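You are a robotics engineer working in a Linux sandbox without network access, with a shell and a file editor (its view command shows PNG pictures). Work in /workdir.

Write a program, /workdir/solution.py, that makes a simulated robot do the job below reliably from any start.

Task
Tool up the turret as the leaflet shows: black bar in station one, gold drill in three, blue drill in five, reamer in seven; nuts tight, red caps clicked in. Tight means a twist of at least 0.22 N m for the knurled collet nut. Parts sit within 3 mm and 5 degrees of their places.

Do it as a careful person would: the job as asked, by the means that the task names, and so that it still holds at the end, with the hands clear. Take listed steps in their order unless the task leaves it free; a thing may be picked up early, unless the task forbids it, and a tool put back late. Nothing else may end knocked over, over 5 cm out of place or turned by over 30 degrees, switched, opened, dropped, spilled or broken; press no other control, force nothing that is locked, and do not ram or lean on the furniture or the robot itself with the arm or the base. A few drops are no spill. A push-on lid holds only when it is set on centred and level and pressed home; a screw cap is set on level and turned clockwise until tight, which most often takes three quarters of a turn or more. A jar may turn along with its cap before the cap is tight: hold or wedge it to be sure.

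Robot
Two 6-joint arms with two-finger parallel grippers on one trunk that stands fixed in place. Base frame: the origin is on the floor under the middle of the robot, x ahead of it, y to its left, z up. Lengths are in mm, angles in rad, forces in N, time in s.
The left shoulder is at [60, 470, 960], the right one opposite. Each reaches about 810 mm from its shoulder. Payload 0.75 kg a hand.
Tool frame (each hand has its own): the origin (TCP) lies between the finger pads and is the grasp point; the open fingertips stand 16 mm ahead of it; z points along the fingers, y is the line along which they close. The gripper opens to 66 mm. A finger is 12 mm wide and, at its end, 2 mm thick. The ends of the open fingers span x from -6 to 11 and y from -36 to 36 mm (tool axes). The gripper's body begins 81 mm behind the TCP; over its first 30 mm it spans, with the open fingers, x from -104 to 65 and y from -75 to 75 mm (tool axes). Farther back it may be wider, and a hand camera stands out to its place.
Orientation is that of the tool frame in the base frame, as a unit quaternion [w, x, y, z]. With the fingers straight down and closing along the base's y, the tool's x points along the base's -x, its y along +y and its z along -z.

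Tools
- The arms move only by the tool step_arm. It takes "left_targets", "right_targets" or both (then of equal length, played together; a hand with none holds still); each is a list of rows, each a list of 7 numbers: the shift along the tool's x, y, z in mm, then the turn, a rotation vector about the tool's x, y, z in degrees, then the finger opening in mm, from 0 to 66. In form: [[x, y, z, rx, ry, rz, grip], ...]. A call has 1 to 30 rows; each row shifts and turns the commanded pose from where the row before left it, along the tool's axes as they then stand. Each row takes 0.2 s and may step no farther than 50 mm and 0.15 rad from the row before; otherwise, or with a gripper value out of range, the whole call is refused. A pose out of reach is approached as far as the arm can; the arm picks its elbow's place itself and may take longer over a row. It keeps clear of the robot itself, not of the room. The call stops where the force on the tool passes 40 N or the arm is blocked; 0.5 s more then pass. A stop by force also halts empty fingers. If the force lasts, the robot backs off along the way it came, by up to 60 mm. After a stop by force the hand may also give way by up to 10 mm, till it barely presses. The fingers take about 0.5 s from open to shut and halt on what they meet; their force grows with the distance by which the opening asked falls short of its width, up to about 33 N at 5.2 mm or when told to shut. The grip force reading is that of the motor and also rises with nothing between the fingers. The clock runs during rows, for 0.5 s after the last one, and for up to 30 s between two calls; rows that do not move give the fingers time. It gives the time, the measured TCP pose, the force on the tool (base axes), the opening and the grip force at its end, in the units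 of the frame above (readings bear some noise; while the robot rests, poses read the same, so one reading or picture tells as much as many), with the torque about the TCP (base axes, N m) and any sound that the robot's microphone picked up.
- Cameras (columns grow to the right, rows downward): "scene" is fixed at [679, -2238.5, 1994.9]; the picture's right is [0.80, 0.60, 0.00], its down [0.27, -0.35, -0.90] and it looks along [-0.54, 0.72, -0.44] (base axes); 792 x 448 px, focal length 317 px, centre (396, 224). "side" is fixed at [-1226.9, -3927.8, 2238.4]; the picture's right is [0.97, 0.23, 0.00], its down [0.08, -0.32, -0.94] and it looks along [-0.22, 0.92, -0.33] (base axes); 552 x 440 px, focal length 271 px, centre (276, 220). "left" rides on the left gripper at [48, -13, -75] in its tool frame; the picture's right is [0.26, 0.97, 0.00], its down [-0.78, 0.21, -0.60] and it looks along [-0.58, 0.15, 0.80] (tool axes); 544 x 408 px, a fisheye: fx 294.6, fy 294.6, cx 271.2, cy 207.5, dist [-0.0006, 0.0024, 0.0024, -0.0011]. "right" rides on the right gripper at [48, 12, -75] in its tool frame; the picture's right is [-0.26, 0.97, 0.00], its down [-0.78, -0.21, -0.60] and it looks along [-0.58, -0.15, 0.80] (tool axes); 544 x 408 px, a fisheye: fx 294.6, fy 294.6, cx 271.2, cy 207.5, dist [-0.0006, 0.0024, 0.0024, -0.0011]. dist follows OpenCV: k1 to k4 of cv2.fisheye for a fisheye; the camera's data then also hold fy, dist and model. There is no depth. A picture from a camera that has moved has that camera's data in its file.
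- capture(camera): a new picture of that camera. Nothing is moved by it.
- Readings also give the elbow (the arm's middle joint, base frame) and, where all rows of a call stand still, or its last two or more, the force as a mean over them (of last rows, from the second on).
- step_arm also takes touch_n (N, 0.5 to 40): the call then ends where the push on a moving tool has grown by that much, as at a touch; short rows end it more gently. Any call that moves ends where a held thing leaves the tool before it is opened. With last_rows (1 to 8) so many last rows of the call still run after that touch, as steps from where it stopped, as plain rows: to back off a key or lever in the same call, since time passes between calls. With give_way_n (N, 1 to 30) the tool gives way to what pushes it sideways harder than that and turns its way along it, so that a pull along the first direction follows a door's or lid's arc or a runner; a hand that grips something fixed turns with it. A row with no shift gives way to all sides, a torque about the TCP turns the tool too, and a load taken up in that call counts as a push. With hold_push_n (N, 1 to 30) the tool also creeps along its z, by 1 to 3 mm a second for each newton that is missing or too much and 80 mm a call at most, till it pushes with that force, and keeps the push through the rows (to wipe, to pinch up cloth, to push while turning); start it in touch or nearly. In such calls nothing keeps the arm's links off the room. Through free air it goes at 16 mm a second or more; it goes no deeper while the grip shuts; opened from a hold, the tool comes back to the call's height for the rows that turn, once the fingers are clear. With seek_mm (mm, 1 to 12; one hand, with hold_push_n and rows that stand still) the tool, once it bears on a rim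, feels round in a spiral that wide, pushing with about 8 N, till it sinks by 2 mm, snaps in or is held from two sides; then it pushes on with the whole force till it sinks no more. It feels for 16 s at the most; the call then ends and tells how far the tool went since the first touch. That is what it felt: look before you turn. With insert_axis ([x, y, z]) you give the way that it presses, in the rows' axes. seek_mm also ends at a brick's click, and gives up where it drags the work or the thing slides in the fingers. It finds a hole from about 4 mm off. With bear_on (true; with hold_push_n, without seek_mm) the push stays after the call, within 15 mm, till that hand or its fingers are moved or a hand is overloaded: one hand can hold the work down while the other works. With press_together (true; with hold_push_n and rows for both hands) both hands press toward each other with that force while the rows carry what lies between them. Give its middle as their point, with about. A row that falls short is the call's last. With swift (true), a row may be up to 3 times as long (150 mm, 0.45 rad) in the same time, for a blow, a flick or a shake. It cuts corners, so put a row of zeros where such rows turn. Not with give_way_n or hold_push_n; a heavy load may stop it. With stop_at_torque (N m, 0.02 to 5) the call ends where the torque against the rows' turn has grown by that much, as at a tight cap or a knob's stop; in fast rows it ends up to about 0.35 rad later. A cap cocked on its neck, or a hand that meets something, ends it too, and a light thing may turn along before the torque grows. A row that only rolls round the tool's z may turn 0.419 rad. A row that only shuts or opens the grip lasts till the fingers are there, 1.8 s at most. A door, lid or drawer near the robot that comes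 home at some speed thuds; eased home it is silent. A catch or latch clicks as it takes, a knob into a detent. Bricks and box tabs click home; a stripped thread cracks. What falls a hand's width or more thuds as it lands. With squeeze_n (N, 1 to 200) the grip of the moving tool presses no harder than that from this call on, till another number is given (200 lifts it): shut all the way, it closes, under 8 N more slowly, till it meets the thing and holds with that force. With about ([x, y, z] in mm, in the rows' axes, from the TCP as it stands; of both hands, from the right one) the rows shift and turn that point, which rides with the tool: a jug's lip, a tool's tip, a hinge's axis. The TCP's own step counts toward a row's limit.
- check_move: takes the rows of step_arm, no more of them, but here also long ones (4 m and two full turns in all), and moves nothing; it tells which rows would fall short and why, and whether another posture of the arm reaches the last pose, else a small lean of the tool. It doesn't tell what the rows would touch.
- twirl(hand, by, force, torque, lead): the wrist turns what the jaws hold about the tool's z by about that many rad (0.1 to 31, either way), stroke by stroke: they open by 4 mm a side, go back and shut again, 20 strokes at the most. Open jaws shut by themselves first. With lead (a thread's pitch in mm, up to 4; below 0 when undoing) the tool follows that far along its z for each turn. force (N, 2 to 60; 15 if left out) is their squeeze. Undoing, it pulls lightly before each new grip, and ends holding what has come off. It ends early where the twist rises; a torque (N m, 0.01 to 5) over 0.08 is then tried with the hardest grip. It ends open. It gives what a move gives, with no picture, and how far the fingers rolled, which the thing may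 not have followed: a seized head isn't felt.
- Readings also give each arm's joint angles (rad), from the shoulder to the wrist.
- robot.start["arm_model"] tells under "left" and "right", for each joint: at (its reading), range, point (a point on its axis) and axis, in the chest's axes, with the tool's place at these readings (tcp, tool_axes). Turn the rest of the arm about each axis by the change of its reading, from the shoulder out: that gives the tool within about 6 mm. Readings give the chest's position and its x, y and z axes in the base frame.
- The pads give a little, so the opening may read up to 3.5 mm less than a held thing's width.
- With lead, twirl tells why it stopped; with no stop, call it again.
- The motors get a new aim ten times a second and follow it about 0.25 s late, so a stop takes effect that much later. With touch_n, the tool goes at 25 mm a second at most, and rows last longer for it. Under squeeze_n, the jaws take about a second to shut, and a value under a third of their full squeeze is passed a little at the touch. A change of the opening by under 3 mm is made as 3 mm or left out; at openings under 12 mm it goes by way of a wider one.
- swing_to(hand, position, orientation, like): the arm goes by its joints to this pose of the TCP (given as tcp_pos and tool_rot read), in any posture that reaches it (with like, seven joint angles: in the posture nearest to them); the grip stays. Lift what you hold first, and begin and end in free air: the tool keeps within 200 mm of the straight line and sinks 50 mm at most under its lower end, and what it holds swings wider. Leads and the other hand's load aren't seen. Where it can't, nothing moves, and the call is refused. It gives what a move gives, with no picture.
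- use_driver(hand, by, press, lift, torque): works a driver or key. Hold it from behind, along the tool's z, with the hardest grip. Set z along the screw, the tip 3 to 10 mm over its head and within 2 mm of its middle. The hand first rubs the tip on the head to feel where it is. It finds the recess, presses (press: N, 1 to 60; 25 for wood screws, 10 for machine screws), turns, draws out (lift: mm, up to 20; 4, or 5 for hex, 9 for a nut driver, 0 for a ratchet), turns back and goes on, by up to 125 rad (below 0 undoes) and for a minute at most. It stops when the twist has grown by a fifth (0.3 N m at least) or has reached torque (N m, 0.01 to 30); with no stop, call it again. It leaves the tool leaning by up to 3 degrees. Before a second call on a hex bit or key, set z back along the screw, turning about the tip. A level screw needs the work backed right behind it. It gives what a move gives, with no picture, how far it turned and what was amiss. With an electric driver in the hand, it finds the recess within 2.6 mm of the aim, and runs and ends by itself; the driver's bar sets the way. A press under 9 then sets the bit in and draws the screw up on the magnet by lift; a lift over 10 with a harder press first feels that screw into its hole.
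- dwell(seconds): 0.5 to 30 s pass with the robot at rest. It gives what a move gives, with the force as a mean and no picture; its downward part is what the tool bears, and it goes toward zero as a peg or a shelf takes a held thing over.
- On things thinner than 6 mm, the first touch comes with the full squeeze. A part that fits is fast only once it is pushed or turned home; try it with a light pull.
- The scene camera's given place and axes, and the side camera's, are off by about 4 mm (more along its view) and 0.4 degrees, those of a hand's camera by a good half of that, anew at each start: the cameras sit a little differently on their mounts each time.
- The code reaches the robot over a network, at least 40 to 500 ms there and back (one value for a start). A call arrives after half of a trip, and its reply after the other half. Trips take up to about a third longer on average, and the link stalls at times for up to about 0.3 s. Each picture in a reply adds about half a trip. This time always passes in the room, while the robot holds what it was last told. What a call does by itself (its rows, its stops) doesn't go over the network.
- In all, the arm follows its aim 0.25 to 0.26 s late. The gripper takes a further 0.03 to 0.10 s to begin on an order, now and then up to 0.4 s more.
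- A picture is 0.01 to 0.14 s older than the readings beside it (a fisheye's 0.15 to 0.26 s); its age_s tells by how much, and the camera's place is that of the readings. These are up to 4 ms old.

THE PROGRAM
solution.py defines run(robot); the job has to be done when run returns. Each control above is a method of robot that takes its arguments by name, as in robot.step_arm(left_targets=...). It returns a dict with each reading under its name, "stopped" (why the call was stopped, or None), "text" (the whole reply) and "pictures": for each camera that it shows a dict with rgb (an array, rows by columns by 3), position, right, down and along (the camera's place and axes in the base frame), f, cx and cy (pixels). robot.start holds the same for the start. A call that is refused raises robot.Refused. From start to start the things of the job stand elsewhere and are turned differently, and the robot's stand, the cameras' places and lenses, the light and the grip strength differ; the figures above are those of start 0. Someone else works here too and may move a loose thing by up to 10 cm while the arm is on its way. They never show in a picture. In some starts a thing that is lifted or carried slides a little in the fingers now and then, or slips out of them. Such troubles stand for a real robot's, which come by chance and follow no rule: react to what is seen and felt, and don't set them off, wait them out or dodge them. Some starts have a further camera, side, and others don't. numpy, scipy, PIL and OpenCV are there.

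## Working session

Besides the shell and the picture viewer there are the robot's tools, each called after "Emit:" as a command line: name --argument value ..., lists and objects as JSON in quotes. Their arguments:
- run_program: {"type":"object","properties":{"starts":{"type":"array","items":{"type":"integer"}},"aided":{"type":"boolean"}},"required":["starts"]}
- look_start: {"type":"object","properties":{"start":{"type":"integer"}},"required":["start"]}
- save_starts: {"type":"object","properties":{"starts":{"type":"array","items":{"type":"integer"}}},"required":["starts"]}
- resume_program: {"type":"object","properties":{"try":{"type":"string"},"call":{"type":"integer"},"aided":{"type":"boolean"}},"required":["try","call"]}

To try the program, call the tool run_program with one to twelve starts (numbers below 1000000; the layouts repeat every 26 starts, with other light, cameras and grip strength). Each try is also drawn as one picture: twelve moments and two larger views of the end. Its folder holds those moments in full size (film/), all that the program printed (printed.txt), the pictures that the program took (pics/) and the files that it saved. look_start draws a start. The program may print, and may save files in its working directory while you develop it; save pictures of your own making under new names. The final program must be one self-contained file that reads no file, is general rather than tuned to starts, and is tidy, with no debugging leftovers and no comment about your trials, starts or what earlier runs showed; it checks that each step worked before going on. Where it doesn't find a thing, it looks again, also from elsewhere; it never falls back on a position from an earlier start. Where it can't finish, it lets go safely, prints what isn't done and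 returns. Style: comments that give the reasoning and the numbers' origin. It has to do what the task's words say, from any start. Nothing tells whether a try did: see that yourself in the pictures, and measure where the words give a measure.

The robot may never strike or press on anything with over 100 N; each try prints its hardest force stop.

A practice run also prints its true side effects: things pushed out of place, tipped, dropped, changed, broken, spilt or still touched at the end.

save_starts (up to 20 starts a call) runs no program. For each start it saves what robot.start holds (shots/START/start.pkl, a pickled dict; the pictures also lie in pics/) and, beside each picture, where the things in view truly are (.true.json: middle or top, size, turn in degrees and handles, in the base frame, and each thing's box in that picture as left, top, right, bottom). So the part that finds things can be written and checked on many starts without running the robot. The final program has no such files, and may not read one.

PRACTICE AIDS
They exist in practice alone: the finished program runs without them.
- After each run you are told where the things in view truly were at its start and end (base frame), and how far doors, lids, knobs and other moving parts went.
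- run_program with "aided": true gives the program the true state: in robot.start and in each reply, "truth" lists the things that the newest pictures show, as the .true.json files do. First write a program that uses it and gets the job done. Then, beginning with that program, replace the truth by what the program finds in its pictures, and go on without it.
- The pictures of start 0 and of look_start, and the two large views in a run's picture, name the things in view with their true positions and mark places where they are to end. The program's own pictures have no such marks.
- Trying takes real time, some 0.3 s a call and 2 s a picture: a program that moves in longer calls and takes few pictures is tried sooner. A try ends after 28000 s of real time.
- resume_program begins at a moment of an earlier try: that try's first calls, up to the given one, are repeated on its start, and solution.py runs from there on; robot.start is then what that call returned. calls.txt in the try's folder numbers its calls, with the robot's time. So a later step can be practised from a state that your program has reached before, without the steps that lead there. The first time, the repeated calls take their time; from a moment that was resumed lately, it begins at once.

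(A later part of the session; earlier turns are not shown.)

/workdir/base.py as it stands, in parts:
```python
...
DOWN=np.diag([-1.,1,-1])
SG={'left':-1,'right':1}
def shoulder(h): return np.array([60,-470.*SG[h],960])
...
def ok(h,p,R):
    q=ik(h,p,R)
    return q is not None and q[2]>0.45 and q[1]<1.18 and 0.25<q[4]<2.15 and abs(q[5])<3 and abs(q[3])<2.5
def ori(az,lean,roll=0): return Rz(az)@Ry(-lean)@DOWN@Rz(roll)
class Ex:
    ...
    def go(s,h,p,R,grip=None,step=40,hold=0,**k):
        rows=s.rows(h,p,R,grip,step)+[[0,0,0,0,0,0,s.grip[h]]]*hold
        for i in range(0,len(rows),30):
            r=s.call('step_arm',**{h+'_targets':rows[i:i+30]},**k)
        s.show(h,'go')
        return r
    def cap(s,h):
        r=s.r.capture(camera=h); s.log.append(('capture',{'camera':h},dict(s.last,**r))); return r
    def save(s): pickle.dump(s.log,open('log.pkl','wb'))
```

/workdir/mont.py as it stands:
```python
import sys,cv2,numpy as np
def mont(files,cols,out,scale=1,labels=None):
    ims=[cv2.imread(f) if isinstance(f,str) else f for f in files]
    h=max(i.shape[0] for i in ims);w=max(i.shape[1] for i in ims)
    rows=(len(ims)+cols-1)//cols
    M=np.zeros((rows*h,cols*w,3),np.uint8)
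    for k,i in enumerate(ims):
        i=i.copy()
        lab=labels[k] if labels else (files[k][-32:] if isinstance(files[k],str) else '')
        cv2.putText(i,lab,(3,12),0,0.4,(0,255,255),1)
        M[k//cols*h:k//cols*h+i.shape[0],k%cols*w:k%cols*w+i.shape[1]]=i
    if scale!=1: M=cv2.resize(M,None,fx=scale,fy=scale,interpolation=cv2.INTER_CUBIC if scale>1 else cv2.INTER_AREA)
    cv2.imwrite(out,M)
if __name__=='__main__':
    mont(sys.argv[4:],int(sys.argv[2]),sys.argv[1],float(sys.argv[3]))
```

Emit:
run_program --starts '[0]'

```text
start 0: the program ran to its end; ended at 108 s after 79 calls; force stops 0; side effects: none; picture: runs/006_start0/film.png
truly, at the start (base frame, mm): boring holder middle [600.0, 212.0, 775.0], turned -49.0 degrees; reducing sleeve middle [688.0, -347.0, 759.0], turned 176.0 degrees; boring holder middle [310.0, 165.0, 775.0], turned 46.0 degrees; reducing sleeve middle [286.0, -203.0, 759.0], turned -85.0 degrees; collet holder middle [322.0, 278.0, 778.0], turned 54.0 degrees; spring collet middle [284.0, -406.0, 759.0], turned -131.0 degrees; collet holder middle [572.0, 109.0, 785.0], turned 149.0 degrees; spring collet middle [279.0, -319.0, 759.0], turned -157.0 degrees; twist drill middle [505.0, -272.0, 801.0], turned -90.0 degrees; boring bar middle [505.0, -327.0, 794.0], turned -90.0 degrees; reamer middle [505.0, -382.0, 796.0], turned -90.0 degrees; short spot drill middle [505.0, -437.0, 785.0], turned -90.0 degrees; knurled collet nut middle [279.0, -115.0, 753.0], turned 59.0 degrees; knurled collet nut middle [276.0, -12.0, 753.0], turned 45.0 degrees; blanking cap middle [590.0, -180.0, 754.0], turned -126.0 degrees; blanking cap middle [572.0, -239.0, 754.0], turned 8.0 degrees
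truly, at the end (base frame, mm): boring holder middle [600.0, 212.0, 775.0], turned -49.0 degrees; reducing sleeve middle [688.0, -347.0, 759.0], turned 176.0 degrees; boring holder middle [310.0, 165.0, 775.0], turned 46.0 degrees; reducing sleeve middle [286.0, -203.0, 759.0], turned -85.0 degrees; collet holder middle [322.0, 278.0, 778.0], turned 54.0 degrees; spring collet middle [284.0, -406.0, 759.0], turned -131.0 degrees; collet holder middle [572.0, 109.0, 785.0], turned 149.0 degrees; spring collet middle [279.0, -319.0, 759.0], turned -157.0 degrees; twist drill middle [505.0, -272.0, 801.0], turned -90.0 degrees; boring bar middle [505.0, -327.0, 794.0], turned -90.0 degrees; reamer middle [505.0, -382.0, 796.0], turned -90.0 degrees; short spot drill middle [505.0, -437.0, 785.0], turned -90.0 degrees; knurled collet nut middle [279.0, -115.0, 753.0], turned 59.0 degrees; knurled collet nut middle [276.0, -12.0, 753.0], turned 45.0 degrees; blanking cap middle [590.0, -180.0, 754.0], turned -126.0 degrees; blanking cap middle [553.0, -493.0, 754.0], turned -125.0 degrees
0.564]
go right [ 400. -250.  946.] err [-1.5 -1.9 -3.3] [0.11 0.57 0.11] None F [-3.1, -2.1, -3.3] t 70.2 w 66.0 [0.569, 0.209, 0.0, 1.696, 0.007, 1.243, 0.565]
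go right [ 400. -250.  950.] err [-1.8 -1.8 -5. ] [0.   0.69 0.11] None F [-3.6, -3.9, -4.5] t 71.4 w 66.0 [0.569, 0.209, 0.0, 1.688, 0.007, 1.257, 0.565]
go left [ 400.  130. 1050.] err [-2.1  2.7 -0.4] [-0.34  0.23 -0.11] None F [-9.2, 9.9, -6.4] t 73.5 w 66.0 [0.782, 0.435, 0.0, 0.995, 0.007, 1.712, 0.778]
go left [ 400.  130. 1050.] err [-1.5  2.1  0.3] [-0.34  0.11 -0.11] None F [-9.5, 10.1, -6.8] t 74.7 w 66.0 [0.782, 0.436, 0.0, 0.988, 0.005, 1.714, 0.78]
go right [ 400. -130. 1080.] err [-4.2 -0.4 -0.2] [-0.17  0.4   0.12] None F [-8.7, -3.5, -1.3] t 78.5 w 66.0 [0.483, 0.089, 0.0, 1.679, 0.976, 1.07, -1.45]
go left [ 400.  130. 1050.] err [-0.7  1.3  0.7] [-0.19  0.17 -0.33] None F [-5.8, 5.6, -2.3] t 81.3 w 19.7 [0.782, 0.445, 0.0, 0.974, 0.005, 1.723, 1.562]
go right [ 400. -130. 1080.] err [-3.6  0.   0.3] [0.02 0.22 0.11] None F [-5.7, -2.3, -1.4] t 82.5 w 66.0 [0.482, 0.089, 0.0, 1.677, 0.977, 1.068, -1.452]
go left [ 400.  130. 1050.] err [-0.6  1.   1. ] [-0.24  0.24 -0.65] None F [-4.9, 5.4, -1.9] t 85.3 w 65.8 [0.782, 0.445, 0.0, 0.972, 0.007, 1.723, 2.342]
go right [ 400. -130. 1080.] err [-3.2 -0.1  0.7] [-0.02  0.25  0.04] None F [-5.3, -2.7, -0.2] t 86.5 w 66.0 [0.482, 0.091, 0.0, 1.676, 0.979, 1.068, -1.452]
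go left [ 400.  130. 1050.] err [-0.3  1.2  1.7] [-0.17  0.19  0.59] None F [-6.8, 6.8, -3.3] t 91.6 w 65.8 [0.782, 0.449, 0.0, 0.967, 0.005, 1.728, 0.007]
go right [ 400. -130. 1080.] err [-2.5 -0.1  0.7] [ 0.09  0.22 -0.07] None F [-3.4, -1.5, 0.2] t 92.7 w 66.0 [0.48, 0.091, 0.0, 1.676, 0.979, 1.068, -1.454]
go left [ 400.  130. 1050.] err [0.8 0.5 1.5] [-0.41 -0.08  0.81] None F [2.4, -1.7, 1.1] t 95.6 w 65.8 [0.782, 0.449, 0.0, 0.967, 0.003, 1.723, -0.775]
go right [ 400. -130. 1080.] err [-2.2 -0.1  0.7] [ 0.09  0.22 -0.07] None F [-3.0, -0.4, 0.1] t 96.8 w 66.0 [0.48, 0.091, 0.0, 1.674, 0.979, 1.068, -1.454]
go left [ 400.  130. 1050.] err [0.5 0.5 1.5] [-0.34  0.   -0.46] None F [2.1, -2.1, 1.8] t 100.8 w 65.8 [0.782, 0.449, 0.0, 0.965, 0.003, 1.726, 0.775]
go right [ 400. -130. 1130.] err [ 1.3  1.8 -4.5] [-0.39  0.64  0.12] None F [9.2, 4.5, 1.3] t 102.7 w 66.0 [0.401, 0.089, 0.0, 1.794, 1.51, 1.14, -1.82]
go right [ 350. -300. 1000.] err [-2.9  0.9 -1.3] [0.8  0.23 0.69] None F [-7.4, -4.6, -3.3] t 107.4 w 66.0 [0.529, -0.063, 0.0, 1.852, 0.014, 1.349, 0.513]
```

```bash
cd /workdir; R=$(ls -d runs/*_start0 | tail -1); echo $R; cut -c1-135 $R/printed.txt; python3 mont.py v/a.png 3 1.2 $(ls $R/pics/*right.png | tail -6)
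```

```text
runs/006_start0
go left [ 350.  350. 1050.] err [ 1.1 -1.6 -1.8] [-0.57  0.11  0.34] None F [7.6, -3.8, 2.4] t 2.2 w 66.0 [0.389, -0.145, 0.0, 1.773, 0
go right [ 400. -250.  950.] err [0.5 1.3 5.7] [ 0.57 -0.34 -0.34] None F [1.4, 1.4, 4.0] t 4.2 w 66.0 [0.574, 0.195, 0.0, 1.67, 0.007,
go right [ 400. -250.  950.] err [0.2 1.3 4.4] [ 0.57 -0.46 -0.11] None F [1.0, 2.1, 4.1] t 5.3 w 66.0 [0.574, 0.195, 0.0, 1.674, 0.007
go right [ 400. -250.  950.] err [0.1 1.2 4.2] [ 0.57 -0.46 -0.11] None F [0.9, 0.9, 2.8] t 6.5 w 66.0 [0.574, 0.197, 0.0, 1.674, 0.007
go right [ 400. -250.  950.] err [0.  1.1 4. ] [ 0.57 -0.34 -0.11] None F [1.2, 0.9, 3.2] t 7.6 w 66.0 [0.574, 0.197, 0.0, 1.676, 0.007
go right [ 401. -250.  950.] err [-1.   1.1  2.7] [ 0.46 -0.23  0.  ] None F [-4.1, -1.4, 0.7] t 8.8 w 66.0 [0.572, 0.199, 0.0, 1.676, 
go right [ 402. -250.  950.] err [-2.2  0.7  1.6] [0.34 0.   0.  ] None F [-6.9, -3.5, -0.6] t 10.0 w 66.0 [0.572, 0.202, 0.0, 1.676, 0
go right [ 403. -250.  950.] err [-3.1  0.8  1.6] [0.34 0.   0.  ] None F [-6.7, -2.7, -0.6] t 11.1 w 66.0 [0.572, 0.202, 0.0, 1.674, 0
go right [ 404. -250.  950.] err [-3.6  0.9 -0.1] [0.34 0.11 0.11] None F [-9.0, -4.2, -1.7] t 12.3 w 66.0 [0.572, 0.208, 0.0, 1.674, 0
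go right [ 406. -250.  950.] err [-4.4  1.1  0.1] [0.34 0.23 0.11] None F [-8.9, -4.0, -1.4] t 13.5 w 66.0 [0.571, 0.211, 0.0, 1.667, 0
go right [ 408. -250.  950.] err [-3.4  1.1 -0.1] [0.34 0.23 0.11] None F [-9.3, -4.8, -0.7] t 14.7 w 66.0 [0.567, 0.218, 0.0, 1.658, 0
go right [ 412. -250.  950.] err [-3.5  0.8  0.6] [0.34 0.11 0.  ] None F [-9.8, -5.0, -1.8] t 15.9 w 66.0 [0.562, 0.229, 0.0, 1.642, 0
go right [ 408. -250.  950.] err [1.  1.  0.4] [0.46 0.   0.  ] None F [5.5, 4.4, 2.5] t 17.1 w 66.0 [0.562, 0.229, 0.0, 1.642, 0.007, 
go right [ 406. -250.  950.] err [ 1.8  0.2 -1.5] [0.23 0.34 0.  ] None F [8.4, 4.1, 1.7] t 18.2 w 66.0 [0.562, 0.229, 0.0, 1.649, 0.00
go right [ 404. -250.  950.] err [ 2.  -0.7 -3.7] [0.11 0.46 0.  ] None F [10.4, 4.5, 0.1] t 19.4 w 66.0 [0.562, 0.229, 0.0, 1.658, 0.0
go right [ 402. -250.  950.] err [ 2.3 -1.1 -3.5] [0.11 0.57 0.  ] None F [11.0, 5.1, -0.2] t 20.6 w 66.0 [0.564, 0.223, 0.0, 1.663, 0.
go right [ 400. -250.  950.] err [ 2.5 -1.2 -4.1] [0.11 0.57 0.11] None F [11.0, 5.0, 1.2] t 21.7 w 66.0 [0.565, 0.218, 0.0, 1.672, 0.0
go right [ 396. -250.  950.] err [ 2.  -0.8 -3.8] [0.11 0.46 0.  ] None F [10.4, 5.7, 0.1] t 22.9 w 66.0 [0.572, 0.206, 0.0, 1.689, 0.0
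go right [ 392. -250.  950.] err [ 2.6 -1.1 -4. ] [0.11 0.46 0.  ] None F [10.3, 5.7, 1.1] t 24.1 w 66.0 [0.576, 0.197, 0.0, 1.703, 0.0
go right [ 388. -250.  950.] err [ 2.3 -0.3 -3.9] [0.11 0.46 0.  ] None F [9.9, 5.5, -0.3] t 25.3 w 66.0 [0.583, 0.187, 0.0, 1.716, 0.0
go right [ 392. -250.  950.] err [-1.9 -0.3 -3.9] [0.11 0.46 0.  ] None F [-2.0, -1.3, -2.5] t 26.4 w 66.0 [0.583, 0.187, 0.0, 1.716, 0
go right [ 396. -250.  950.] err [-3.5  0.8 -0.1] [0.34 0.11 0.  ] None F [-8.1, -5.0, -2.6] t 27.6 w 66.0 [0.583, 0.187, 0.0, 1.703, 0
go right [ 400. -250.  950.] err [-4.   1.   0.4] [0.34 0.23 0.  ] None F [-9.2, -4.6, -2.0] t 28.8 w 66.0 [0.579, 0.195, 0.0, 1.689, 0
go right [ 400. -249.  950.] err [-3.3  0.2 -0.1] [0.34 0.23 0.  ] None F [-7.8, -4.1, -1.7] t 30.1 w 66.0 [0.578, 0.199, 0.0, 1.686, 0
go right [ 400. -248.  950.] err [-2.2 -0.3  0.2] [0.34 0.11 0.  ] None F [-8.5, -5.1, -1.5] t 31.3 w 66.0 [0.578, 0.201, 0.0, 1.681, 0
go right [ 400. -247.  950.] err [-2.  -1.2  0.3] [0.34 0.11 0.  ] None F [-7.1, -5.1, -1.0] t 32.5 w 66.0 [0.578, 0.201, 0.0, 1.681, 0
go right [ 400. -246.  950.] err [-1.6 -1.6  0.2] [0.34 0.11 0.  ] None F [-8.2, -5.9, -1.8] t 33.6 w 66.0 [0.578, 0.204, 0.0, 1.677, 0
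go right [ 400. -244.  950.] err [-1.1 -3.1  1. ] [0.34 0.11 0.  ] None F [-8.5, -5.7, -2.9] t 34.8 w 66.0 [0.578, 0.206, 0.0, 1.672, 0
go right [ 400. -242.  950.] err [-1.5 -3.   0.6] [0.34 0.23 0.  ] None F [-7.8, -6.6, -1.2] t 36.0 w 66.0 [0.583, 0.209, 0.0, 1.669, 0
go right [ 400. -238.  950.] err [-0.9 -3.1  0.3] [0.34 0.23 0.  ] None F [-7.7, -6.6, -2.8] t 37.3 w 66.0 [0.59, 0.218, 0.0, 1.658, 0.
go right [ 400. -242.  950.] err [-0.8  1.1  0.4] [0.34 0.23 0.  ] None F [-0.3, 0.8, 0.2] t 38.4 w 66.0 [0.592, 0.218, 0.0, 1.658, 0.0
go right [ 400. -244.  950.] err [-0.8  3.   0.4] [0.34 0.23 0.  ] None F [3.3, 2.3, 1.4] t 39.6 w 66.0 [0.59, 0.218, 0.0, 1.658, 0.007
go right [ 400. -246.  950.] err [-0.4  2.8 -1.3] [0.23 0.34 0.  ] None F [7.2, 6.2, 1.2] t 40.8 w 66.0 [0.586, 0.218, 0.0, 1.663, 0.00
go right [ 400. -248.  950.] err [-0.4  3.9 -1.9] [0.23 0.34 0.  ] None F [6.8, 5.5, 1.4] t 41.9 w 66.0 [0.585, 0.218, 0.0, 1.665, 0.00
go right [ 400. -250.  950.] err [-0.2  3.1 -3. ] [0.11 0.57 0.  ] None F [8.4, 7.6, -0.1] t 43.1 w 66.0 [0.578, 0.218, 0.0, 1.67, 0.00
go right [ 400. -254.  950.] err [-0.5  3.1 -4. ] [0.11 0.57 0.  ] None F [10.0, 6.3, 0.3] t 44.3 w 66.0 [0.571, 0.211, 0.0, 1.682, 0.0
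go right [ 400. -258.  950.] err [-0.6  3.2 -3.2] [0.11 0.57 0.  ] None F [9.5, 6.4, -0.6] t 45.5 w 66.0 [0.562, 0.204, 0.0, 1.691, 0.0
go right [ 400. -262.  950.] err [ 0.1  3.4 -3.7] [0.11 0.57 0.  ] None F [8.5, 6.8, -0.2] t 46.6 w 66.0 [0.553, 0.199, 0.0, 1.698, 0.0
go right [ 400. -258.  950.] err [ 0.1 -0.7 -3.7] [0.11 0.57 0.  ] None F [0.7, -0.1, -2.4] t 47.8 w 66.0 [0.553, 0.199, 0.0, 1.7, 0.00
go right [ 400. -254.  950.] err [-0.8 -3.  -3.2] [0.11 0.57 0.  ] None F [-4.1, -3.9, -3.2] t 49.0 w 66.0 [0.559, 0.199, 0.0, 1.696, 0
go right [ 400. -250.  950.] err [-0.9 -3.2  0.2] [0.34 0.23 0.11] None F [-7.6, -5.9, -2.6] t 50.2 w 66.0 [0.565, 0.199, 0.0, 1.686, 0
go right [ 400. -250.  951.] err [-0.8 -3.  -0.6] [0.34 0.23 0.11] None F [-7.8, -5.2, -2.3] t 51.3 w 66.0 [0.565, 0.199, 0.0, 1.686, 0
go right [ 400. -250.  952.] err [-1.1 -3.1 -1.4] [0.23 0.34 0.11] None F [-6.3, -5.3, -2.1] t 52.5 w 66.0 [0.567, 0.199, 0.0, 1.684, 0
go right [ 400. -250.  953.] err [-0.6 -2.5 -1.1] [0.34 0.34 0.11] None F [-6.7, -5.3, -2.5] t 53.7 w 66.0 [0.567, 0.199, 0.0, 1.679, 0
go right [ 400. -250.  954.] err [-0.7 -2.5 -1.9] [0.34 0.34 0.11] None F [-5.5, -5.7, -1.9] t 54.9 w 66.0 [0.567, 0.199, 0.0, 1.677, 0
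go right [ 400. -250.  956.] err [-0.6 -2.3 -2.6] [0.23 0.34 0.11] None F [-4.7, -5.2, -3.5] t 56.1 w 66.0 [0.567, 0.199, 0.0, 1.674, 0
go right [ 400. -250.  958.] err [-1.2 -2.2 -3.2] [0.11 0.46 0.11] None F [-4.8, -3.2, -2.6] t 57.2 w 66.0 [0.567, 0.199, 0.0, 1.67, 0.
go right [ 400. -250.  962.] err [-1.4 -2.4 -5.1] [-0.11  0.8   0.11] None F [-2.6, -1.8, -4.7] t 58.4 w 66.0 [0.567, 0.199, 0.0, 1.662
go right [ 400. -250.  958.] err [ 0.3 -1.2 -0.6] [0.23 0.46 0.11] None F [2.9, 0.6, -0.2] t 59.6 w 66.0 [0.567, 0.199, 0.0, 1.662, 0.0
go right [ 400. -250.  956.] err [ 1.4 -0.6  1.2] [0.34 0.   0.11] None F [2.0, -0.4, 1.2] t 60.8 w 66.0 [0.567, 0.199, 0.0, 1.662, 0.0
go right [ 400. -250.  954.] err [2.1 0.2 2.8] [ 0.57 -0.23  0.11] None F [3.4, 0.4, 2.5] t 62.0 w 66.0 [0.569, 0.199, 0.0, 1.662, 0.00
go right [ 400. -250.  952.] err [ 1.9 -0.1  3.3] [ 0.57 -0.34  0.11] None F [3.5, 1.1, 3.2] t 63.1 w 66.0 [0.569, 0.199, 0.0, 1.667, 0
go right [ 400. -250.  950.] err [ 1.7 -0.1  3.9] [ 0.69 -0.34  0.11] None F [2.7, 0.7, 2.7] t 64.3 w 66.0 [0.569, 0.199, 0.0, 1.672, 0
go right [ 400. -250.  946.] err [1.7 0.3 5.3] [ 0.8  -0.46  0.11] None F [1.2, 0.2, 4.1] t 65.5 w 66.0 [0.569, 0.199, 0.0, 1.681, 0.00
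go right [ 400. -250.  942.] err [1.7 0.1 4.4] [ 0.69 -0.46  0.11] None F [1.1, -0.7, 4.1] t 66.7 w 66.0 [0.569, 0.204, 0.0, 1.689, 0.0
go right [ 400. -250.  938.] err [1.6 0.1 4.8] [ 0.69 -0.34  0.11] None F [1.1, 0.6, 4.7] t 67.9 w 66.0 [0.569, 0.209, 0.0, 1.696, 0.00
go right [ 400. -250.  942.] err [ 0.4 -0.5  0.6] [ 0.46 -0.11  0.11] None F [-1.8, -2.3, -0.3] t 69.0 w 66.0 [0.569, 0.209, 0.0, 1.696
go right [ 400. -250.  946.] err [-1.5 -1.9 -3.3] [0.11 0.57 0.11] None F [-3.1, -2.1, -3.3] t 70.2 w 66.0 [0.569, 0.209, 0.0, 1.696, 0
go right [ 400. -250.  950.] err [-1.8 -1.8 -5. ] [0.   0.69 0.11] None F [-3.6, -3.9, -4.5] t 71.4 w 66.0 [0.569, 0.209, 0.0, 1.688, 0
go left [ 400.  130. 1050.] err [-2.1  2.7 -0.4] [-0.34  0.23 -0.11] None F [-9.2, 9.9, -6.4] t 73.5 w 66.0 [0.782, 0.435, 0.0, 0.995, 
go left [ 400.  130. 1050.] err [-1.5  2.1  0.3] [-0.34  0.11 -0.11] None F [-9.5, 10.1, -6.8] t 74.7 w 66.0 [0.782, 0.436, 0.0, 0.988,
go right [ 400. -130. 1080.] err [-4.2 -0.4 -0.2] [-0.17  0.4   0.12] None F [-8.7, -3.5, -1.3] t 78.5 w 66.0 [0.483, 0.089, 0.0, 1.679
go left [ 400.  130. 1050.] err [-0.7  1.3  0.7] [-0.19  0.17 -0.33] None F [-5.8, 5.6, -2.3] t 81.3 w 19.7 [0.782, 0.445, 0.0, 0.974, 
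go right [ 400. -130. 1080.] err [-3.6  0.   0.3] [0.02 0.22 0.11] None F [-5.7, -2.3, -1.4] t 82.5 w 66.0 [0.482, 0.089, 0.0, 1.677, 0
go left [ 400.  130. 1050.] err [-0.6  1.   1. ] [-0.24  0.24 -0.65] None F [-4.9, 5.4, -1.9] t 85.3 w 65.8 [0.782, 0.445, 0.0, 0.972, 
go right [ 400. -130. 1080.] err [-3.2 -0.1  0.7] [-0.02  0.25  0.04] None F [-5.3, -2.7, -0.2] t 86.5 w 66.0 [0.482, 0.091, 0.0, 1.676
go left [ 400.  130. 1050.] err [-0.3  1.2  1.7] [-0.17  0.19  0.59] None F [-6.8, 6.8, -3.3] t 91.6 w 65.8 [0.782, 0.449, 0.0, 0.967, 
go right [ 400. -130. 1080.] err [-2.5 -0.1  0.7] [ 0.09  0.22 -0.07] None F [-3.4, -1.5, 0.2] t 92.7 w 66.0 [0.48, 0.091, 0.0, 1.676, 
go left [ 400.  130. 1050.] err [0.8 0.5 1.5] [-0.41 -0.08  0.81] None F [2.4, -1.7, 1.1] t 95.6 w 65.8 [0.782, 0.449, 0.0, 0.967, 0.00
go right [ 400. -130. 1080.] err [-2.2 -0.1  0.7] [ 0.09  0.22 -0.07] None F [-3.0, -0.4, 0.1] t 96.8 w 66.0 [0.48, 0.091, 0.0, 1.674, 
go left [ 400.  130. 1050.] err [0.5 0.5 1.5] [-0.34  0.   -0.46] None F [2.1, -2.1, 1.8] t 100.8 w 65.8 [0.782, 0.449, 0.0, 0.965, 0.0
go right [ 400. -130. 1130.] err [ 1.3  1.8 -4.5] [-0.39  0.64  0.12] None F [9.2, 4.5, 1.3] t 102.7 w 66.0 [0.401, 0.089, 0.0, 1.794, 
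go right [ 350. -300. 1000.] err [-2.9  0.9 -1.3] [0.8  0.23 0.69] None F [-7.4, -4.6, -3.3] t 107.4 w 66.0 [0.529, -0.063, 0.0, 1.852,
```

View /workdir/v/a.png

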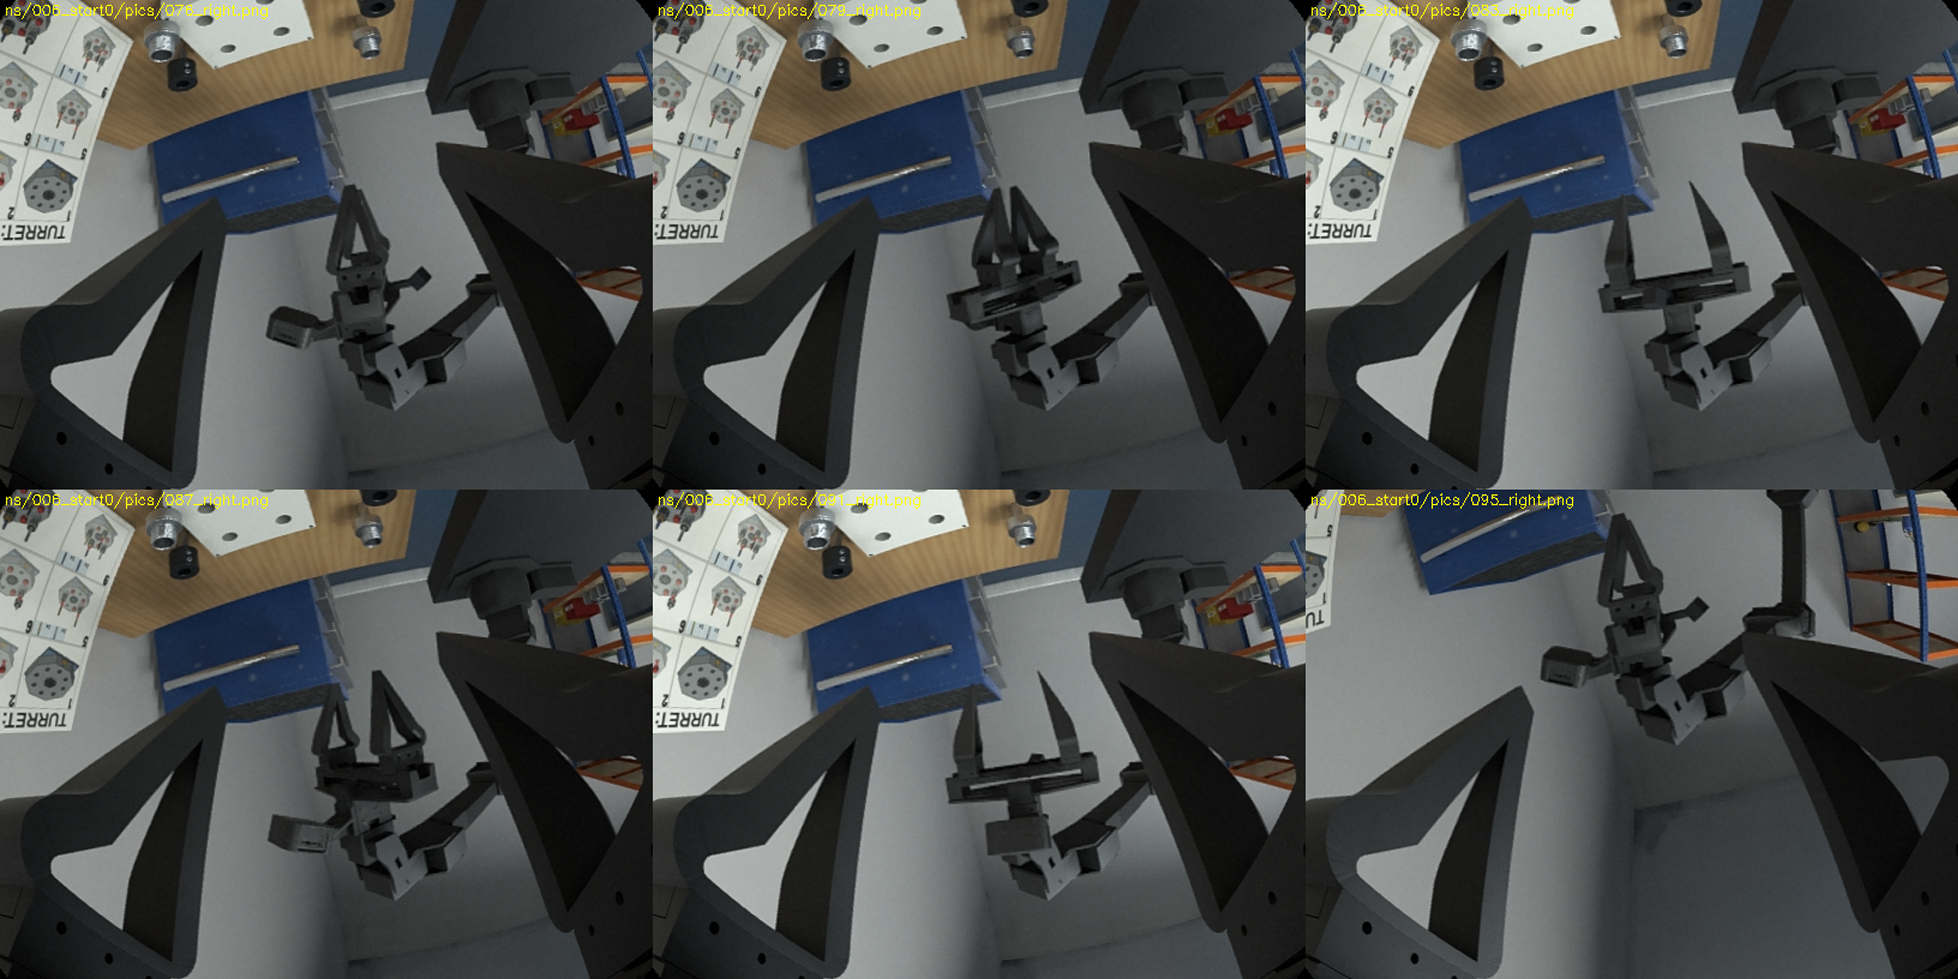

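```bash
cd /workdir; cat > ex1.py <<'E'
def run(robot):
    e=Ex(robot)
    rng=np.random.default_rng(1)
    th=robot.start['truth']
    th=[t for v in (th.values() if isinstance(th,dict) else [th]) for t in v]
    d=[t for t in th if t['name']=='twist drill'][0]['centre']
    T=np.array([d[0]-60,d[1]+200,790.])
    print(T)
    park={'left':np.array([280,480,1020.]),'right':np.array([280,-480,1020.])}
    for h in SG: e.go(h,park[h],DOWN)
    for h in ('right','left'):
        n=0
        while n<22:
            p=T+[rng.uniform(-170,90),rng.uniform(-200,200),rng.uniform(95,260)]
            az=math.degrees(math.atan2(*(p-shoulder(h))[1::-1]))+rng.uniform(-50,50)
            R=ori(az,rng.uniform(-10,45),rng.uniform(-40,40) if n%4 else rng.uniform(-110,110))
            if not ok(h,p,R) or p[1]<T[1]-150 and p[2]<920: continue
            c=p+R@[48,0,-75];v=R.T@(T-c);v/=np.linalg.norm(v)
            if v@[-0.35,0,0.937]<0.95: continue
            if min((p+R@[x,y,-85])[2] for x in (-104,65) for y in (-75,75))<890: continue
            e.go(h,p,R,hold=3);e.cap(h);n+=1
        e.go(h,park[h],DOWN)
    e.save()
E
cat base.py ex1.py > solution.py
```

```text
(no output)
```

Emit:
run_program --starts '[0,3,8]' --aided true

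```text
start 0: the program ran to its end; ended at 166 s after 92 calls; force stops 0; side effects: none; picture: runs/007_start0/film.png
truly, at the start (base frame, mm): boring holder middle [600.0, 212.0, 775.0], turned -49.0 degrees; reducing sleeve middle [688.0, -347.0, 759.0], turned 176.0 degrees; boring holder middle [310.0, 165.0, 775.0], turned 46.0 degrees; reducing sleeve middle [286.0, -203.0, 759.0], turned -85.0 degrees; collet holder middle [322.0, 278.0, 778.0], turned 54.0 degrees; spring collet middle [284.0, -406.0, 759.0], turned -131.0 degrees; collet holder middle [572.0, 109.0, 785.0], turned 149.0 degrees; spring collet middle [279.0, -319.0, 759.0], turned -157.0 degrees; twist drill middle [505.0, -272.0, 801.0], turned -90.0 degrees; boring bar middle [505.0, -327.0, 794.0], turned -90.0 degrees; reamer middle [505.0, -382.0, 796.0], turned -90.0 degrees; short spot drill middle [505.0, -437.0, 785.0], turned -90.0 degrees; knurled collet nut middle [279.0, -115.0, 753.0], turned 59.0 degrees; knurled collet nut middle [276.0, -12.0, 753.0], turned 45.0 degrees; blanking cap middle [590.0, -180.0, 754.0], turned -126.0 degrees; blanking cap middle [572.0, -239.0, 754.0], turned 8.0 degrees
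truly, at the end (base frame, mm): boring holder middle [600.0, 212.0, 775.0], turned -49.0 degrees; reducing sleeve middle [688.0, -347.0, 759.0], turned 176.0 degrees; boring holder middle [310.0, 165.0, 775.0], turned 46.0 degrees; reducing sleeve middle [286.0, -203.0, 759.0], turned -85.0 degrees; spring collet middle [284.0, -406.0, 759.0], turned -131.0 degrees; collet holder middle [572.0, 109.0, 785.0], turned 149.0 degrees; spring collet middle [279.0, -319.0, 759.0], turned -157.0 degrees; twist drill middle [505.0, -272.0, 801.0], turned -90.0 degrees; boring bar middle [505.0, -327.0, 794.0], turned -90.0 degrees; reamer middle [505.0, -382.0, 796.0], turned -90.0 degrees; short spot drill middle [505.0, -437.0, 785.0], turned -90.0 degrees; knurled collet nut middle [279.0, -115.0, 753.0], turned 59.0 degrees; knurled collet nut middle [276.0, -12.0, 753.0], turned 45.0 degrees; blanking cap middle [590.0, -180.0, 754.0], turned -126.0 degrees; blanking cap middle [553.0, -493.0, 754.0], turned -125.0 degrees; blanking cap middle [572.0, -239.0, 754.0], turned 8.0 degrees
 2.11  0.91 -4.07] [ 0.52 -0.05  0.36] None F [6.1, -9.5, -0.6] t 123.2 w 66.0 [1.096, 0.178, 0.0, 1.801, -0.773, 0.853, -0.185]
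go left [ 418.9     1.06 1014.74] err [-1.3   0.84  0.16] [ 0.63 -0.27 -0.44] None F [-9.1, 13.0, -4.4] t 126.5 w 66.0 [0.934, 0.541, 0.0, 0.998, -0.049, 1.171, -0.368]
go left [358.37 -87.17 943.07] err [39.23 42.27 36.83] [ 10.07  -6.69 -22.37] None F [-1.8, 10.7, 5.6] t 129.6 w 65.0 [1.049, 0.592, 0.0, 1.068, -0.22, 0.965, 0.705]
go left [362.39 -13.32 970.33] err [35.61 -1.58 31.47] [  1.69 -10.69 -20.61] None F [-3.7, 6.8, -0.6] t 132.1 w 66.0 [1.026, 0.942, 0.0, 0.264, -0.195, 1.768, 0.391]
go left [352.36  58.05 980.69] err [60.84 -1.95 21.71] [  2.43  -9.44 -20.82] None F [9.2, -12.0, 1.4] t 135.7 w 66.0 [0.824, 0.422, 0.0, 1.215, 0.12, 1.164, -0.7]
go left [461.59  37.34 914.75] err [ 18.81 -18.84  66.65] [ -1.02  -9.78 -11.61] None F [-11.3, 9.6, -3.0] t 138.2 w 66.0 [0.784, 0.939, 0.0, 0.349, 0.113, 1.593, -0.976]
go left [336.52  52.01 902.99] err [30.98  8.39 37.01] [  0.03  -9.3  -11.81] None F [7.2, -8.3, -0.5] t 142.2 w 66.0 [0.937, 0.311, 0.0, 1.623, -0.038, 0.78, 0.421]
go left [423.94  66.2  996.68] err [10.66 -8.   57.92] [ -0.93  -9.7  -11.6 ] None F [-7.6, 7.9, -4.1] t 147.2 w 66.0 [0.862, 0.749, 0.0, 0.438, -0.087, 1.801, -1.403]
go left [481.43   5.91 914.21] err [-40.73  45.79 124.39] [  16.97  -28.28 -100.7 ] None F [4.9, -5.0, -1.5] t 149.2 w 66.0 [0.852, 0.874, 0.0, 0.251, -0.059, 1.881, -1.292]
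go left [285.08  -4.88 993.57] err [157.12 264.48  99.53] [  16.14  -28.6  -100.11] None F [11.3, -4.9, 6.1] t 152.9 w 66.0 [0.335, 0.131, 0.0, 1.353, 0.375, 1.484, -2.491]
go left [ 346.94  -10.86 1016.53] err [ 64.66 218.26  98.37] [  16.35  -28.75 -100.27] None F [7.9, -4.2, 3.7] t 155.8 w 66.0 [0.572, 0.033, 0.0, 1.401, 0.155, 1.34, -1.937]
go left [406.38  87.26 969.96] err [ 62.62  64.34 155.74] [ 23.71 -33.81 -95.7 ] None F [-10.0, 5.5, -4.8] t 158.3 w 66.0 [0.548, 0.693, 0.0, 0.307, 0.326, 1.988, -1.902]
go left [ 417.88   82.19 1028.81] err [ 14.02  66.31 135.89] [ 23.36 -32.92 -95.25] None F [10.2, -9.8, 7.4] t 161.5 w 66.0 [0.81, 0.213, 0.0, 1.023, -0.244, 1.459, -2.063]
go left [459.09 117.61 967.28] err [  9.21  -7.71 188.52] [ 24.47 -36.56 -87.3 ] None F [-2.7, 1.3, 0.5] t 163.9 w 66.0 [0.78, 0.651, 0.0, 0.288, -0.161, 1.824, -2.449]
go left [ 280.  480. 1020.] err [ 190.2 -367.9  135. ] [-33.37  12.74 175.84] None F [0.6, -0.2, 2.1] t 165.7 w 66.0 [0.773, 0.651, 0.0, 0.29, -0.159, 1.824, -2.449]

start 3: the program ran to its end; ended at 131 s after 92 calls; force stops 0; side effects: none; picture: runs/007_start3/film.png
truly, at the start (base frame, mm): boring holder middle [440.0, 299.0, 775.0], turned 180.0 degrees; reducing sleeve middle [735.0, -190.0, 759.0], turned -180.0 degrees; boring holder middle [378.0, 109.0, 775.0], turned 173.0 degrees; reducing sleeve middle [482.0, -414.0, 759.0], turned -146.0 degrees; collet holder middle [363.0, 344.0, 778.0], turned -130.0 degrees; spring collet middle [755.0, -350.0, 759.0], turned 109.0 degrees; collet holder middle [660.0, 129.0, 778.0], turned -146.0 degrees; spring collet middle [628.0, -424.0, 759.0], turned -170.0 degrees; twist drill middle [605.0, -173.0, 801.0], turned -90.0 degrees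; boring bar middle [605.0, -227.0, 794.0], turned -90.0 degrees; reamer middle [605.0, -282.0, 796.0], turned -90.0 degrees; knurled collet nut middle [564.0, 439.0, 753.0], turned 29.0 degrees; knurled collet nut middle [453.0, 175.0, 753.0], turned 19.0 degrees; blanking cap middle [392.0, -34.0, 754.0], turned -164.0 degrees; blanking cap middle [383.0, -262.0, 754.0], turned -64.0 degrees; blanking cap middle [387.0, -170.0, 754.0], turned -80.0 degrees
truly, at the end (base frame, mm): boring holder middle [440.0, 299.0, 775.0], turned 180.0 degrees; boring holder middle [378.0, 109.0, 775.0], turned 173.0 degrees; reducing sleeve middle [482.0, -414.0, 759.0], turned -146.0 degrees; spring collet middle [755.0, -350.0, 759.0], turned 109.0 degrees; collet holder middle [660.0, 129.0, 778.0], turned -146.0 degrees; spring collet middle [628.0, -424.0, 759.0], turned -170.0 degrees; twist drill middle [605.0, -173.0, 801.0], turned -90.0 degrees; boring bar middle [605.0, -227.0, 794.0], turned -90.0 degrees; reamer middle [605.0, -282.0, 796.0], turned -90.0 degrees; short spot drill middle [605.0, -338.0, 785.0], turned -90.0 degrees; knurled collet nut middle [564.0, 439.0, 753.0], turned 29.0 degrees; knurled collet nut middle [453.0, 175.0, 753.0], turned 19.0 degrees; blanking cap middle [392.0, -34.0, 754.0], turned -164.0 degrees; blanking cap middle [383.0, -262.0, 754.0], turned -64.0 degrees; blanking cap middle [387.0, -170.0, 754.0], turned -80.0 degrees; blanking cap middle [418.0, -95.0, 754.0], turned 11.0 degrees
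806, 0.476, 0.0, 1.065, -0.077, 1.34, 0.401]
go left [ 517.88  181.19 1028.81] err [ 0.22  1.51 -0.31] [0.14 0.47 0.36] None F [-18.2, 10.4, -6.9] t 94.8 w 66.0 [0.532, 0.661, 0.0, 0.684, 0.075, 1.71, -0.3]
go left [559.09 216.61 967.28] err [ 2.11  1.19 -2.08] [0.38 0.41 0.1 ] None F [4.6, -1.1, 1.0] t 97.0 w 66.0 [0.386, 0.627, 0.0, 0.983, 0.234, 1.356, -0.93]
go left [376.21 165.   953.01] err [ 2.49  0.7  -3.41] [ 0.54 -0.01 -0.39] None F [9.3, -4.7, -1.7] t 99.7 w 66.0 [0.569, 0.052, 0.0, 2.07, 0.853, 0.599, -0.745]
go left [436.78 148.16 969.89] err [-0.78  4.54 -1.99] [ 0.49  0.1  -0.03] None F [-6.5, 8.0, -0.7] t 101.9 w 66.0 [0.754, 0.122, 0.0, 1.892, -0.295, 0.464, 0.168]
go left [405.33 104.79 932.92] err [ 0.27  4.61 -0.62] [ 0.72 -0.03 -0.23] None F [-6.9, 9.8, -0.7] t 104.1 w 66.0 [0.887, 0.347, 0.0, 1.573, -0.253, 0.937, 0.539]
go left [ 443.9    97.24 1048.65] err [-3.5   1.36 -1.65] [ 0.55  0.07 -0.17] None F [-11.4, 9.4, -5.5] t 106.5 w 66.0 [0.737, 0.379, 0.0, 1.134, 0.101, 1.293, -0.391]
go left [ 427.5   216.53 1018.16] err [ 1.2  -2.13 -3.76] [ 0.39  0.46 -0.31] None F [8.9, -6.3, 1.6] t 108.7 w 66.0 [0.482, -0.056, 0.0, 1.96, 0.497, 0.628, -0.721]
go left [390.23 170.64 945.11] err [-0.03  2.56 -1.01] [ 0.31 -0.15 -0.21] None F [-7.9, 4.7, -0.2] t 110.7 w 66.0 [0.623, 0.087, 0.0, 1.96, 0.41, 0.658, -0.555]
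go left [431.67 -10.93 965.77] err [-1.17  2.63 -3.07] [ 0.91  0.36 -0.46] None F [-7.4, 16.6, -2.1] t 113.1 w 66.0 [1.054, 0.686, 0.0, 0.962, -0.482, 1.178, 0.831]
go left [ 535.38  225.53 1047.73] err [-0.18  3.47 -1.13] [0.2  0.43 0.21] None F [-12.9, 5.6, -5.2] t 116.0 w 66.0 [0.407, 0.492, 0.0, 0.934, 0.169, 1.51, -0.627]
go left [ 423.53   90.49 1028.54] err [ 1.47 -0.69 -1.24] [ 0.46 -0.42 -0.12] None F [3.8, -3.8, 2.0] t 119.0 w 66.0 [0.913, 0.251, 0.0, 1.461, -0.354, 0.942, 0.99]
go left [ 386.64   80.78 1042.33] err [-1.74  2.22 -2.23] [ 0.64  0.01 -0.32] None F [-7.1, 12.0, -4.6] t 120.8 w 66.0 [1.023, 0.302, 0.0, 1.309, -0.41, 1.262, 1.178]
go left [ 479.23  152.1  1018.68] err [-2.13  1.   -1.38] [ 0.35  0.41 -0.02] None F [-11.3, 6.9, -4.7] t 124.4 w 66.0 [0.548, 0.36, 0.0, 1.278, 0.29, 1.199, -0.862]
go left [485.61  -4.28 926.05] err [-0.11  1.48 -0.95] [ 0.9   0.2  -0.45] None F [-15.1, 19.1, -3.6] t 127.8 w 66.0 [0.885, 0.923, 0.0, 0.583, -0.152, 1.325, 0.89]
go left [ 280.  480. 1020.] err [ 2.6 -0.6 -0.6] [-0.8  -0.57  0.11] None F [6.6, 0.0, 3.2] t 131.4 w 66.0 [-0.054, -0.45, 0.0, 2.145, 0.014, 1.438, -0.054]

start 8: the program ran to its end; ended at 124 s after 92 calls; force stops 0; side effects: none; picture: runs/007_start8/film.png
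truly, at the start (base frame, mm): boring holder middle [617.0, 421.0, 775.0], turned -55.0 degrees; reducing sleeve middle [426.0, -24.0, 759.0], turned -73.0 degrees; boring holder middle [586.0, 157.0, 775.0], turned 95.0 degrees; reducing sleeve middle [621.0, 94.0, 759.0], turned -108.0 degrees; collet holder middle [410.0, 468.0, 778.0], turned 118.0 degrees; spring collet middle [602.0, -269.0, 759.0], turned -115.0 degrees; collet holder middle [313.0, 297.0, 778.0], turned 130.0 degrees; spring collet middle [272.0, -212.0, 759.0], turned -70.0 degrees; twist drill middle [505.0, -72.0, 801.0], turned -90.0 degrees; boring bar middle [505.0, -127.0, 794.0], turned -90.0 degrees; reamer middle [505.0, -182.0, 796.0], turned -90.0 degrees; knurled collet nut middle [511.0, 499.0, 753.0], turned -34.0 degrees; knurled collet nut middle [299.0, 380.0, 753.0], turned -53.0 degrees; blanking cap middle [297.0, 93.0, 754.0], turned 161.0 degrees; blanking cap middle [273.0, -9.0, 754.0], turned 179.0 degrees; blanking cap middle [339.0, -339.0, 754.0], turned 149.0 degrees
truly, at the end (base frame, mm): boring holder middle [617.0, 421.0, 775.0], turned -55.0 degrees; reducing sleeve middle [426.0, -24.0, 759.0], turned -73.0 degrees; boring holder middle [586.0, 157.0, 775.0], turned 95.0 degrees; reducing sleeve middle [621.0, 94.0, 759.0], turned -108.0 degrees; collet holder middle [410.0, 468.0, 778.0], turned 118.0 degrees; spring collet middle [602.0, -269.0, 759.0], turned -115.0 degrees; collet holder middle [313.0, 297.0, 778.0], turned 130.0 degrees; spring collet middle [272.0, -212.0, 759.0], turned -70.0 degrees; twist drill middle [505.0, -72.0, 801.0], turned -90.0 degrees; boring bar middle [505.0, -127.0, 794.0], turned -90.0 degrees; knurled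 collet nut middle [511.0, 499.0, 753.0], turned -34.0 degrees; knurled collet nut middle [299.0, 380.0, 753.0], turned -53.0 degrees; blanking cap middle [297.0, 93.0, 754.0], turned 161.0 degrees; blanking cap middle [273.0, -9.0, 754.0], turned 179.0 degrees; blanking cap middle [339.0, -339.0, 754.0], turned 149.0 degrees; blanking cap middle [322.0, 3.0, 754.0], turned 75.0 degrees
] t 87.7 w 66.0 [0.576, -0.14, 0.0, 2.044, 0.136, 0.923, -0.358]
go left [461.59 237.34 914.75] err [-3.69 -1.14  0.15] [0.22 0.34 0.11] None F [-9.7, 5.5, -1.1] t 89.8 w 66.0 [0.454, 0.332, 0.0, 1.632, 0.209, 1.04, -0.759]
go left [423.94 266.2  996.68] err [-0.64  1.9  -9.28] [0.93 1.25 0.73] None F [-0.8, 0.7, -6.9] t 92.1 w 66.0 [0.501, 0.213, 0.0, 1.538, 0.014, 1.398, -1.196]
go left [420.   164.19 911.89] err [-0.1   2.51 -0.99] [ 0.88  0.37 -0.15] None F [-8.9, 9.2, -1.7] t 94.4 w 66.0 [0.695, 0.445, 0.0, 1.445, 0.014, 1.237, -0.407]
go left [ 385.68  236.04 1049.4 ] err [-0.88 -0.84 -7.8 ] [ 1.11  1.09 -0.46] None F [-2.3, 0.4, -5.4] t 96.5 w 66.0 [0.627, 0.232, 0.0, 1.333, -0.002, 1.707, -0.328]
go left [351.62 118.56 926.4 ] err [ 3.18 -1.56  3.9 ] [ 0.04 -0.61  0.02] None F [1.4, -1.4, 4.1] t 98.8 w 66.0 [0.92, 0.337, 0.0, 1.557, -0.113, 1.152, 0.602]
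go left [285.08 195.12 993.57] err [ 3.52 -0.52 -3.57] [ 0.94 -0.16  0.28] None F [6.0, -5.6, 0.9] t 100.8 w 66.0 [0.983, -0.227, 0.0, 2.129, -0.258, 0.829, 0.415]
go left [402.02 110.11 974.98] err [-2.52 -1.21 -3.78] [0.92 0.01 0.01] None F [-7.9, 8.5, -3.7] t 103.3 w 66.0 [0.831, 0.611, 0.0, 0.967, -0.037, 1.691, -0.319]
go left [ 376.36  130.13 1000.43] err [ 1.34 -3.73 -7.33] [1.16 0.17 0.13] None F [9.3, -11.7, 2.5] t 105.2 w 66.0 [0.831, 0.415, 0.0, 1.215, -0.014, 1.548, -0.635]
go left [ 346.94  189.14 1016.53] err [ 2.66  0.06 -4.63] [ 0.96  0.24 -0.15] None F [8.4, -7.2, 2.5] t 108.5 w 66.0 [0.808, -0.003, 0.0, 1.759, -0.086, 1.136, 0.702]
go left [ 417.88  282.19 1028.81] err [-2.98 -0.89 -1.41] [0.23 0.25 0.  ] None F [-8.1, 2.2, -3.2] t 111.2 w 66.0 [0.454, 0.087, 0.0, 1.576, 0.073, 1.393, -0.553]
go left [475.86 202.67 973.56] err [-0.16  2.83 -1.46] [ 0.35  0.28 -0.25] None F [-11.4, 7.8, -3.2] t 113.1 w 66.0 [0.559, 0.421, 0.0, 1.278, 0.021, 1.353, -0.351]
go left [459.09 317.61 967.28] err [ 2.11 -0.41 -4.28] [0.17 0.48 0.14] None F [11.4, -3.1, 0.8] t 115.0 w 66.0 [0.255, 0.161, 0.0, 1.723, 0.267, 1.096, -1.028]
go left [276.21 266.   953.01] err [4.09 0.5  0.39] [ 0.31 -0.57 -0.22] None F [8.6, -1.4, 0.2] t 118.7 w 66.0 [0.41, -0.4, 0.0, 2.524, 0.895, 0.686, 0.12]
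go left [464.82 149.81 945.1 ] err [ 2.58  1.59 -0.9 ] [0.43 0.07 0.71] None F [-16.5, 13.5, -4.4] t 121.4 w 66.0 [0.661, 0.773, 0.0, 0.771, 0.005, 1.773, 0.572]
go left [ 280.  480. 1020.] err [ 3.  -0.6 -1.4] [-0.11 -0.46  0.11] None F [6.8, -1.4, 3.3] t 124.1 w 66.0 [-0.044, -0.447, 0.0, 2.145, 0.002, 1.436, -0.044]
```

```bash
cd /workdir; ls runs; R=$(ls -d runs/*_start0 | tail -1); python3 mont.py v/a.png 4 0.9 $(ls $R/pics/*t.png | tail -n +3 | awk 'NR%4==0')
```

```text
002_start1
004_start0
005_start0
006_start0
007_start0
007_start3
007_start8
```

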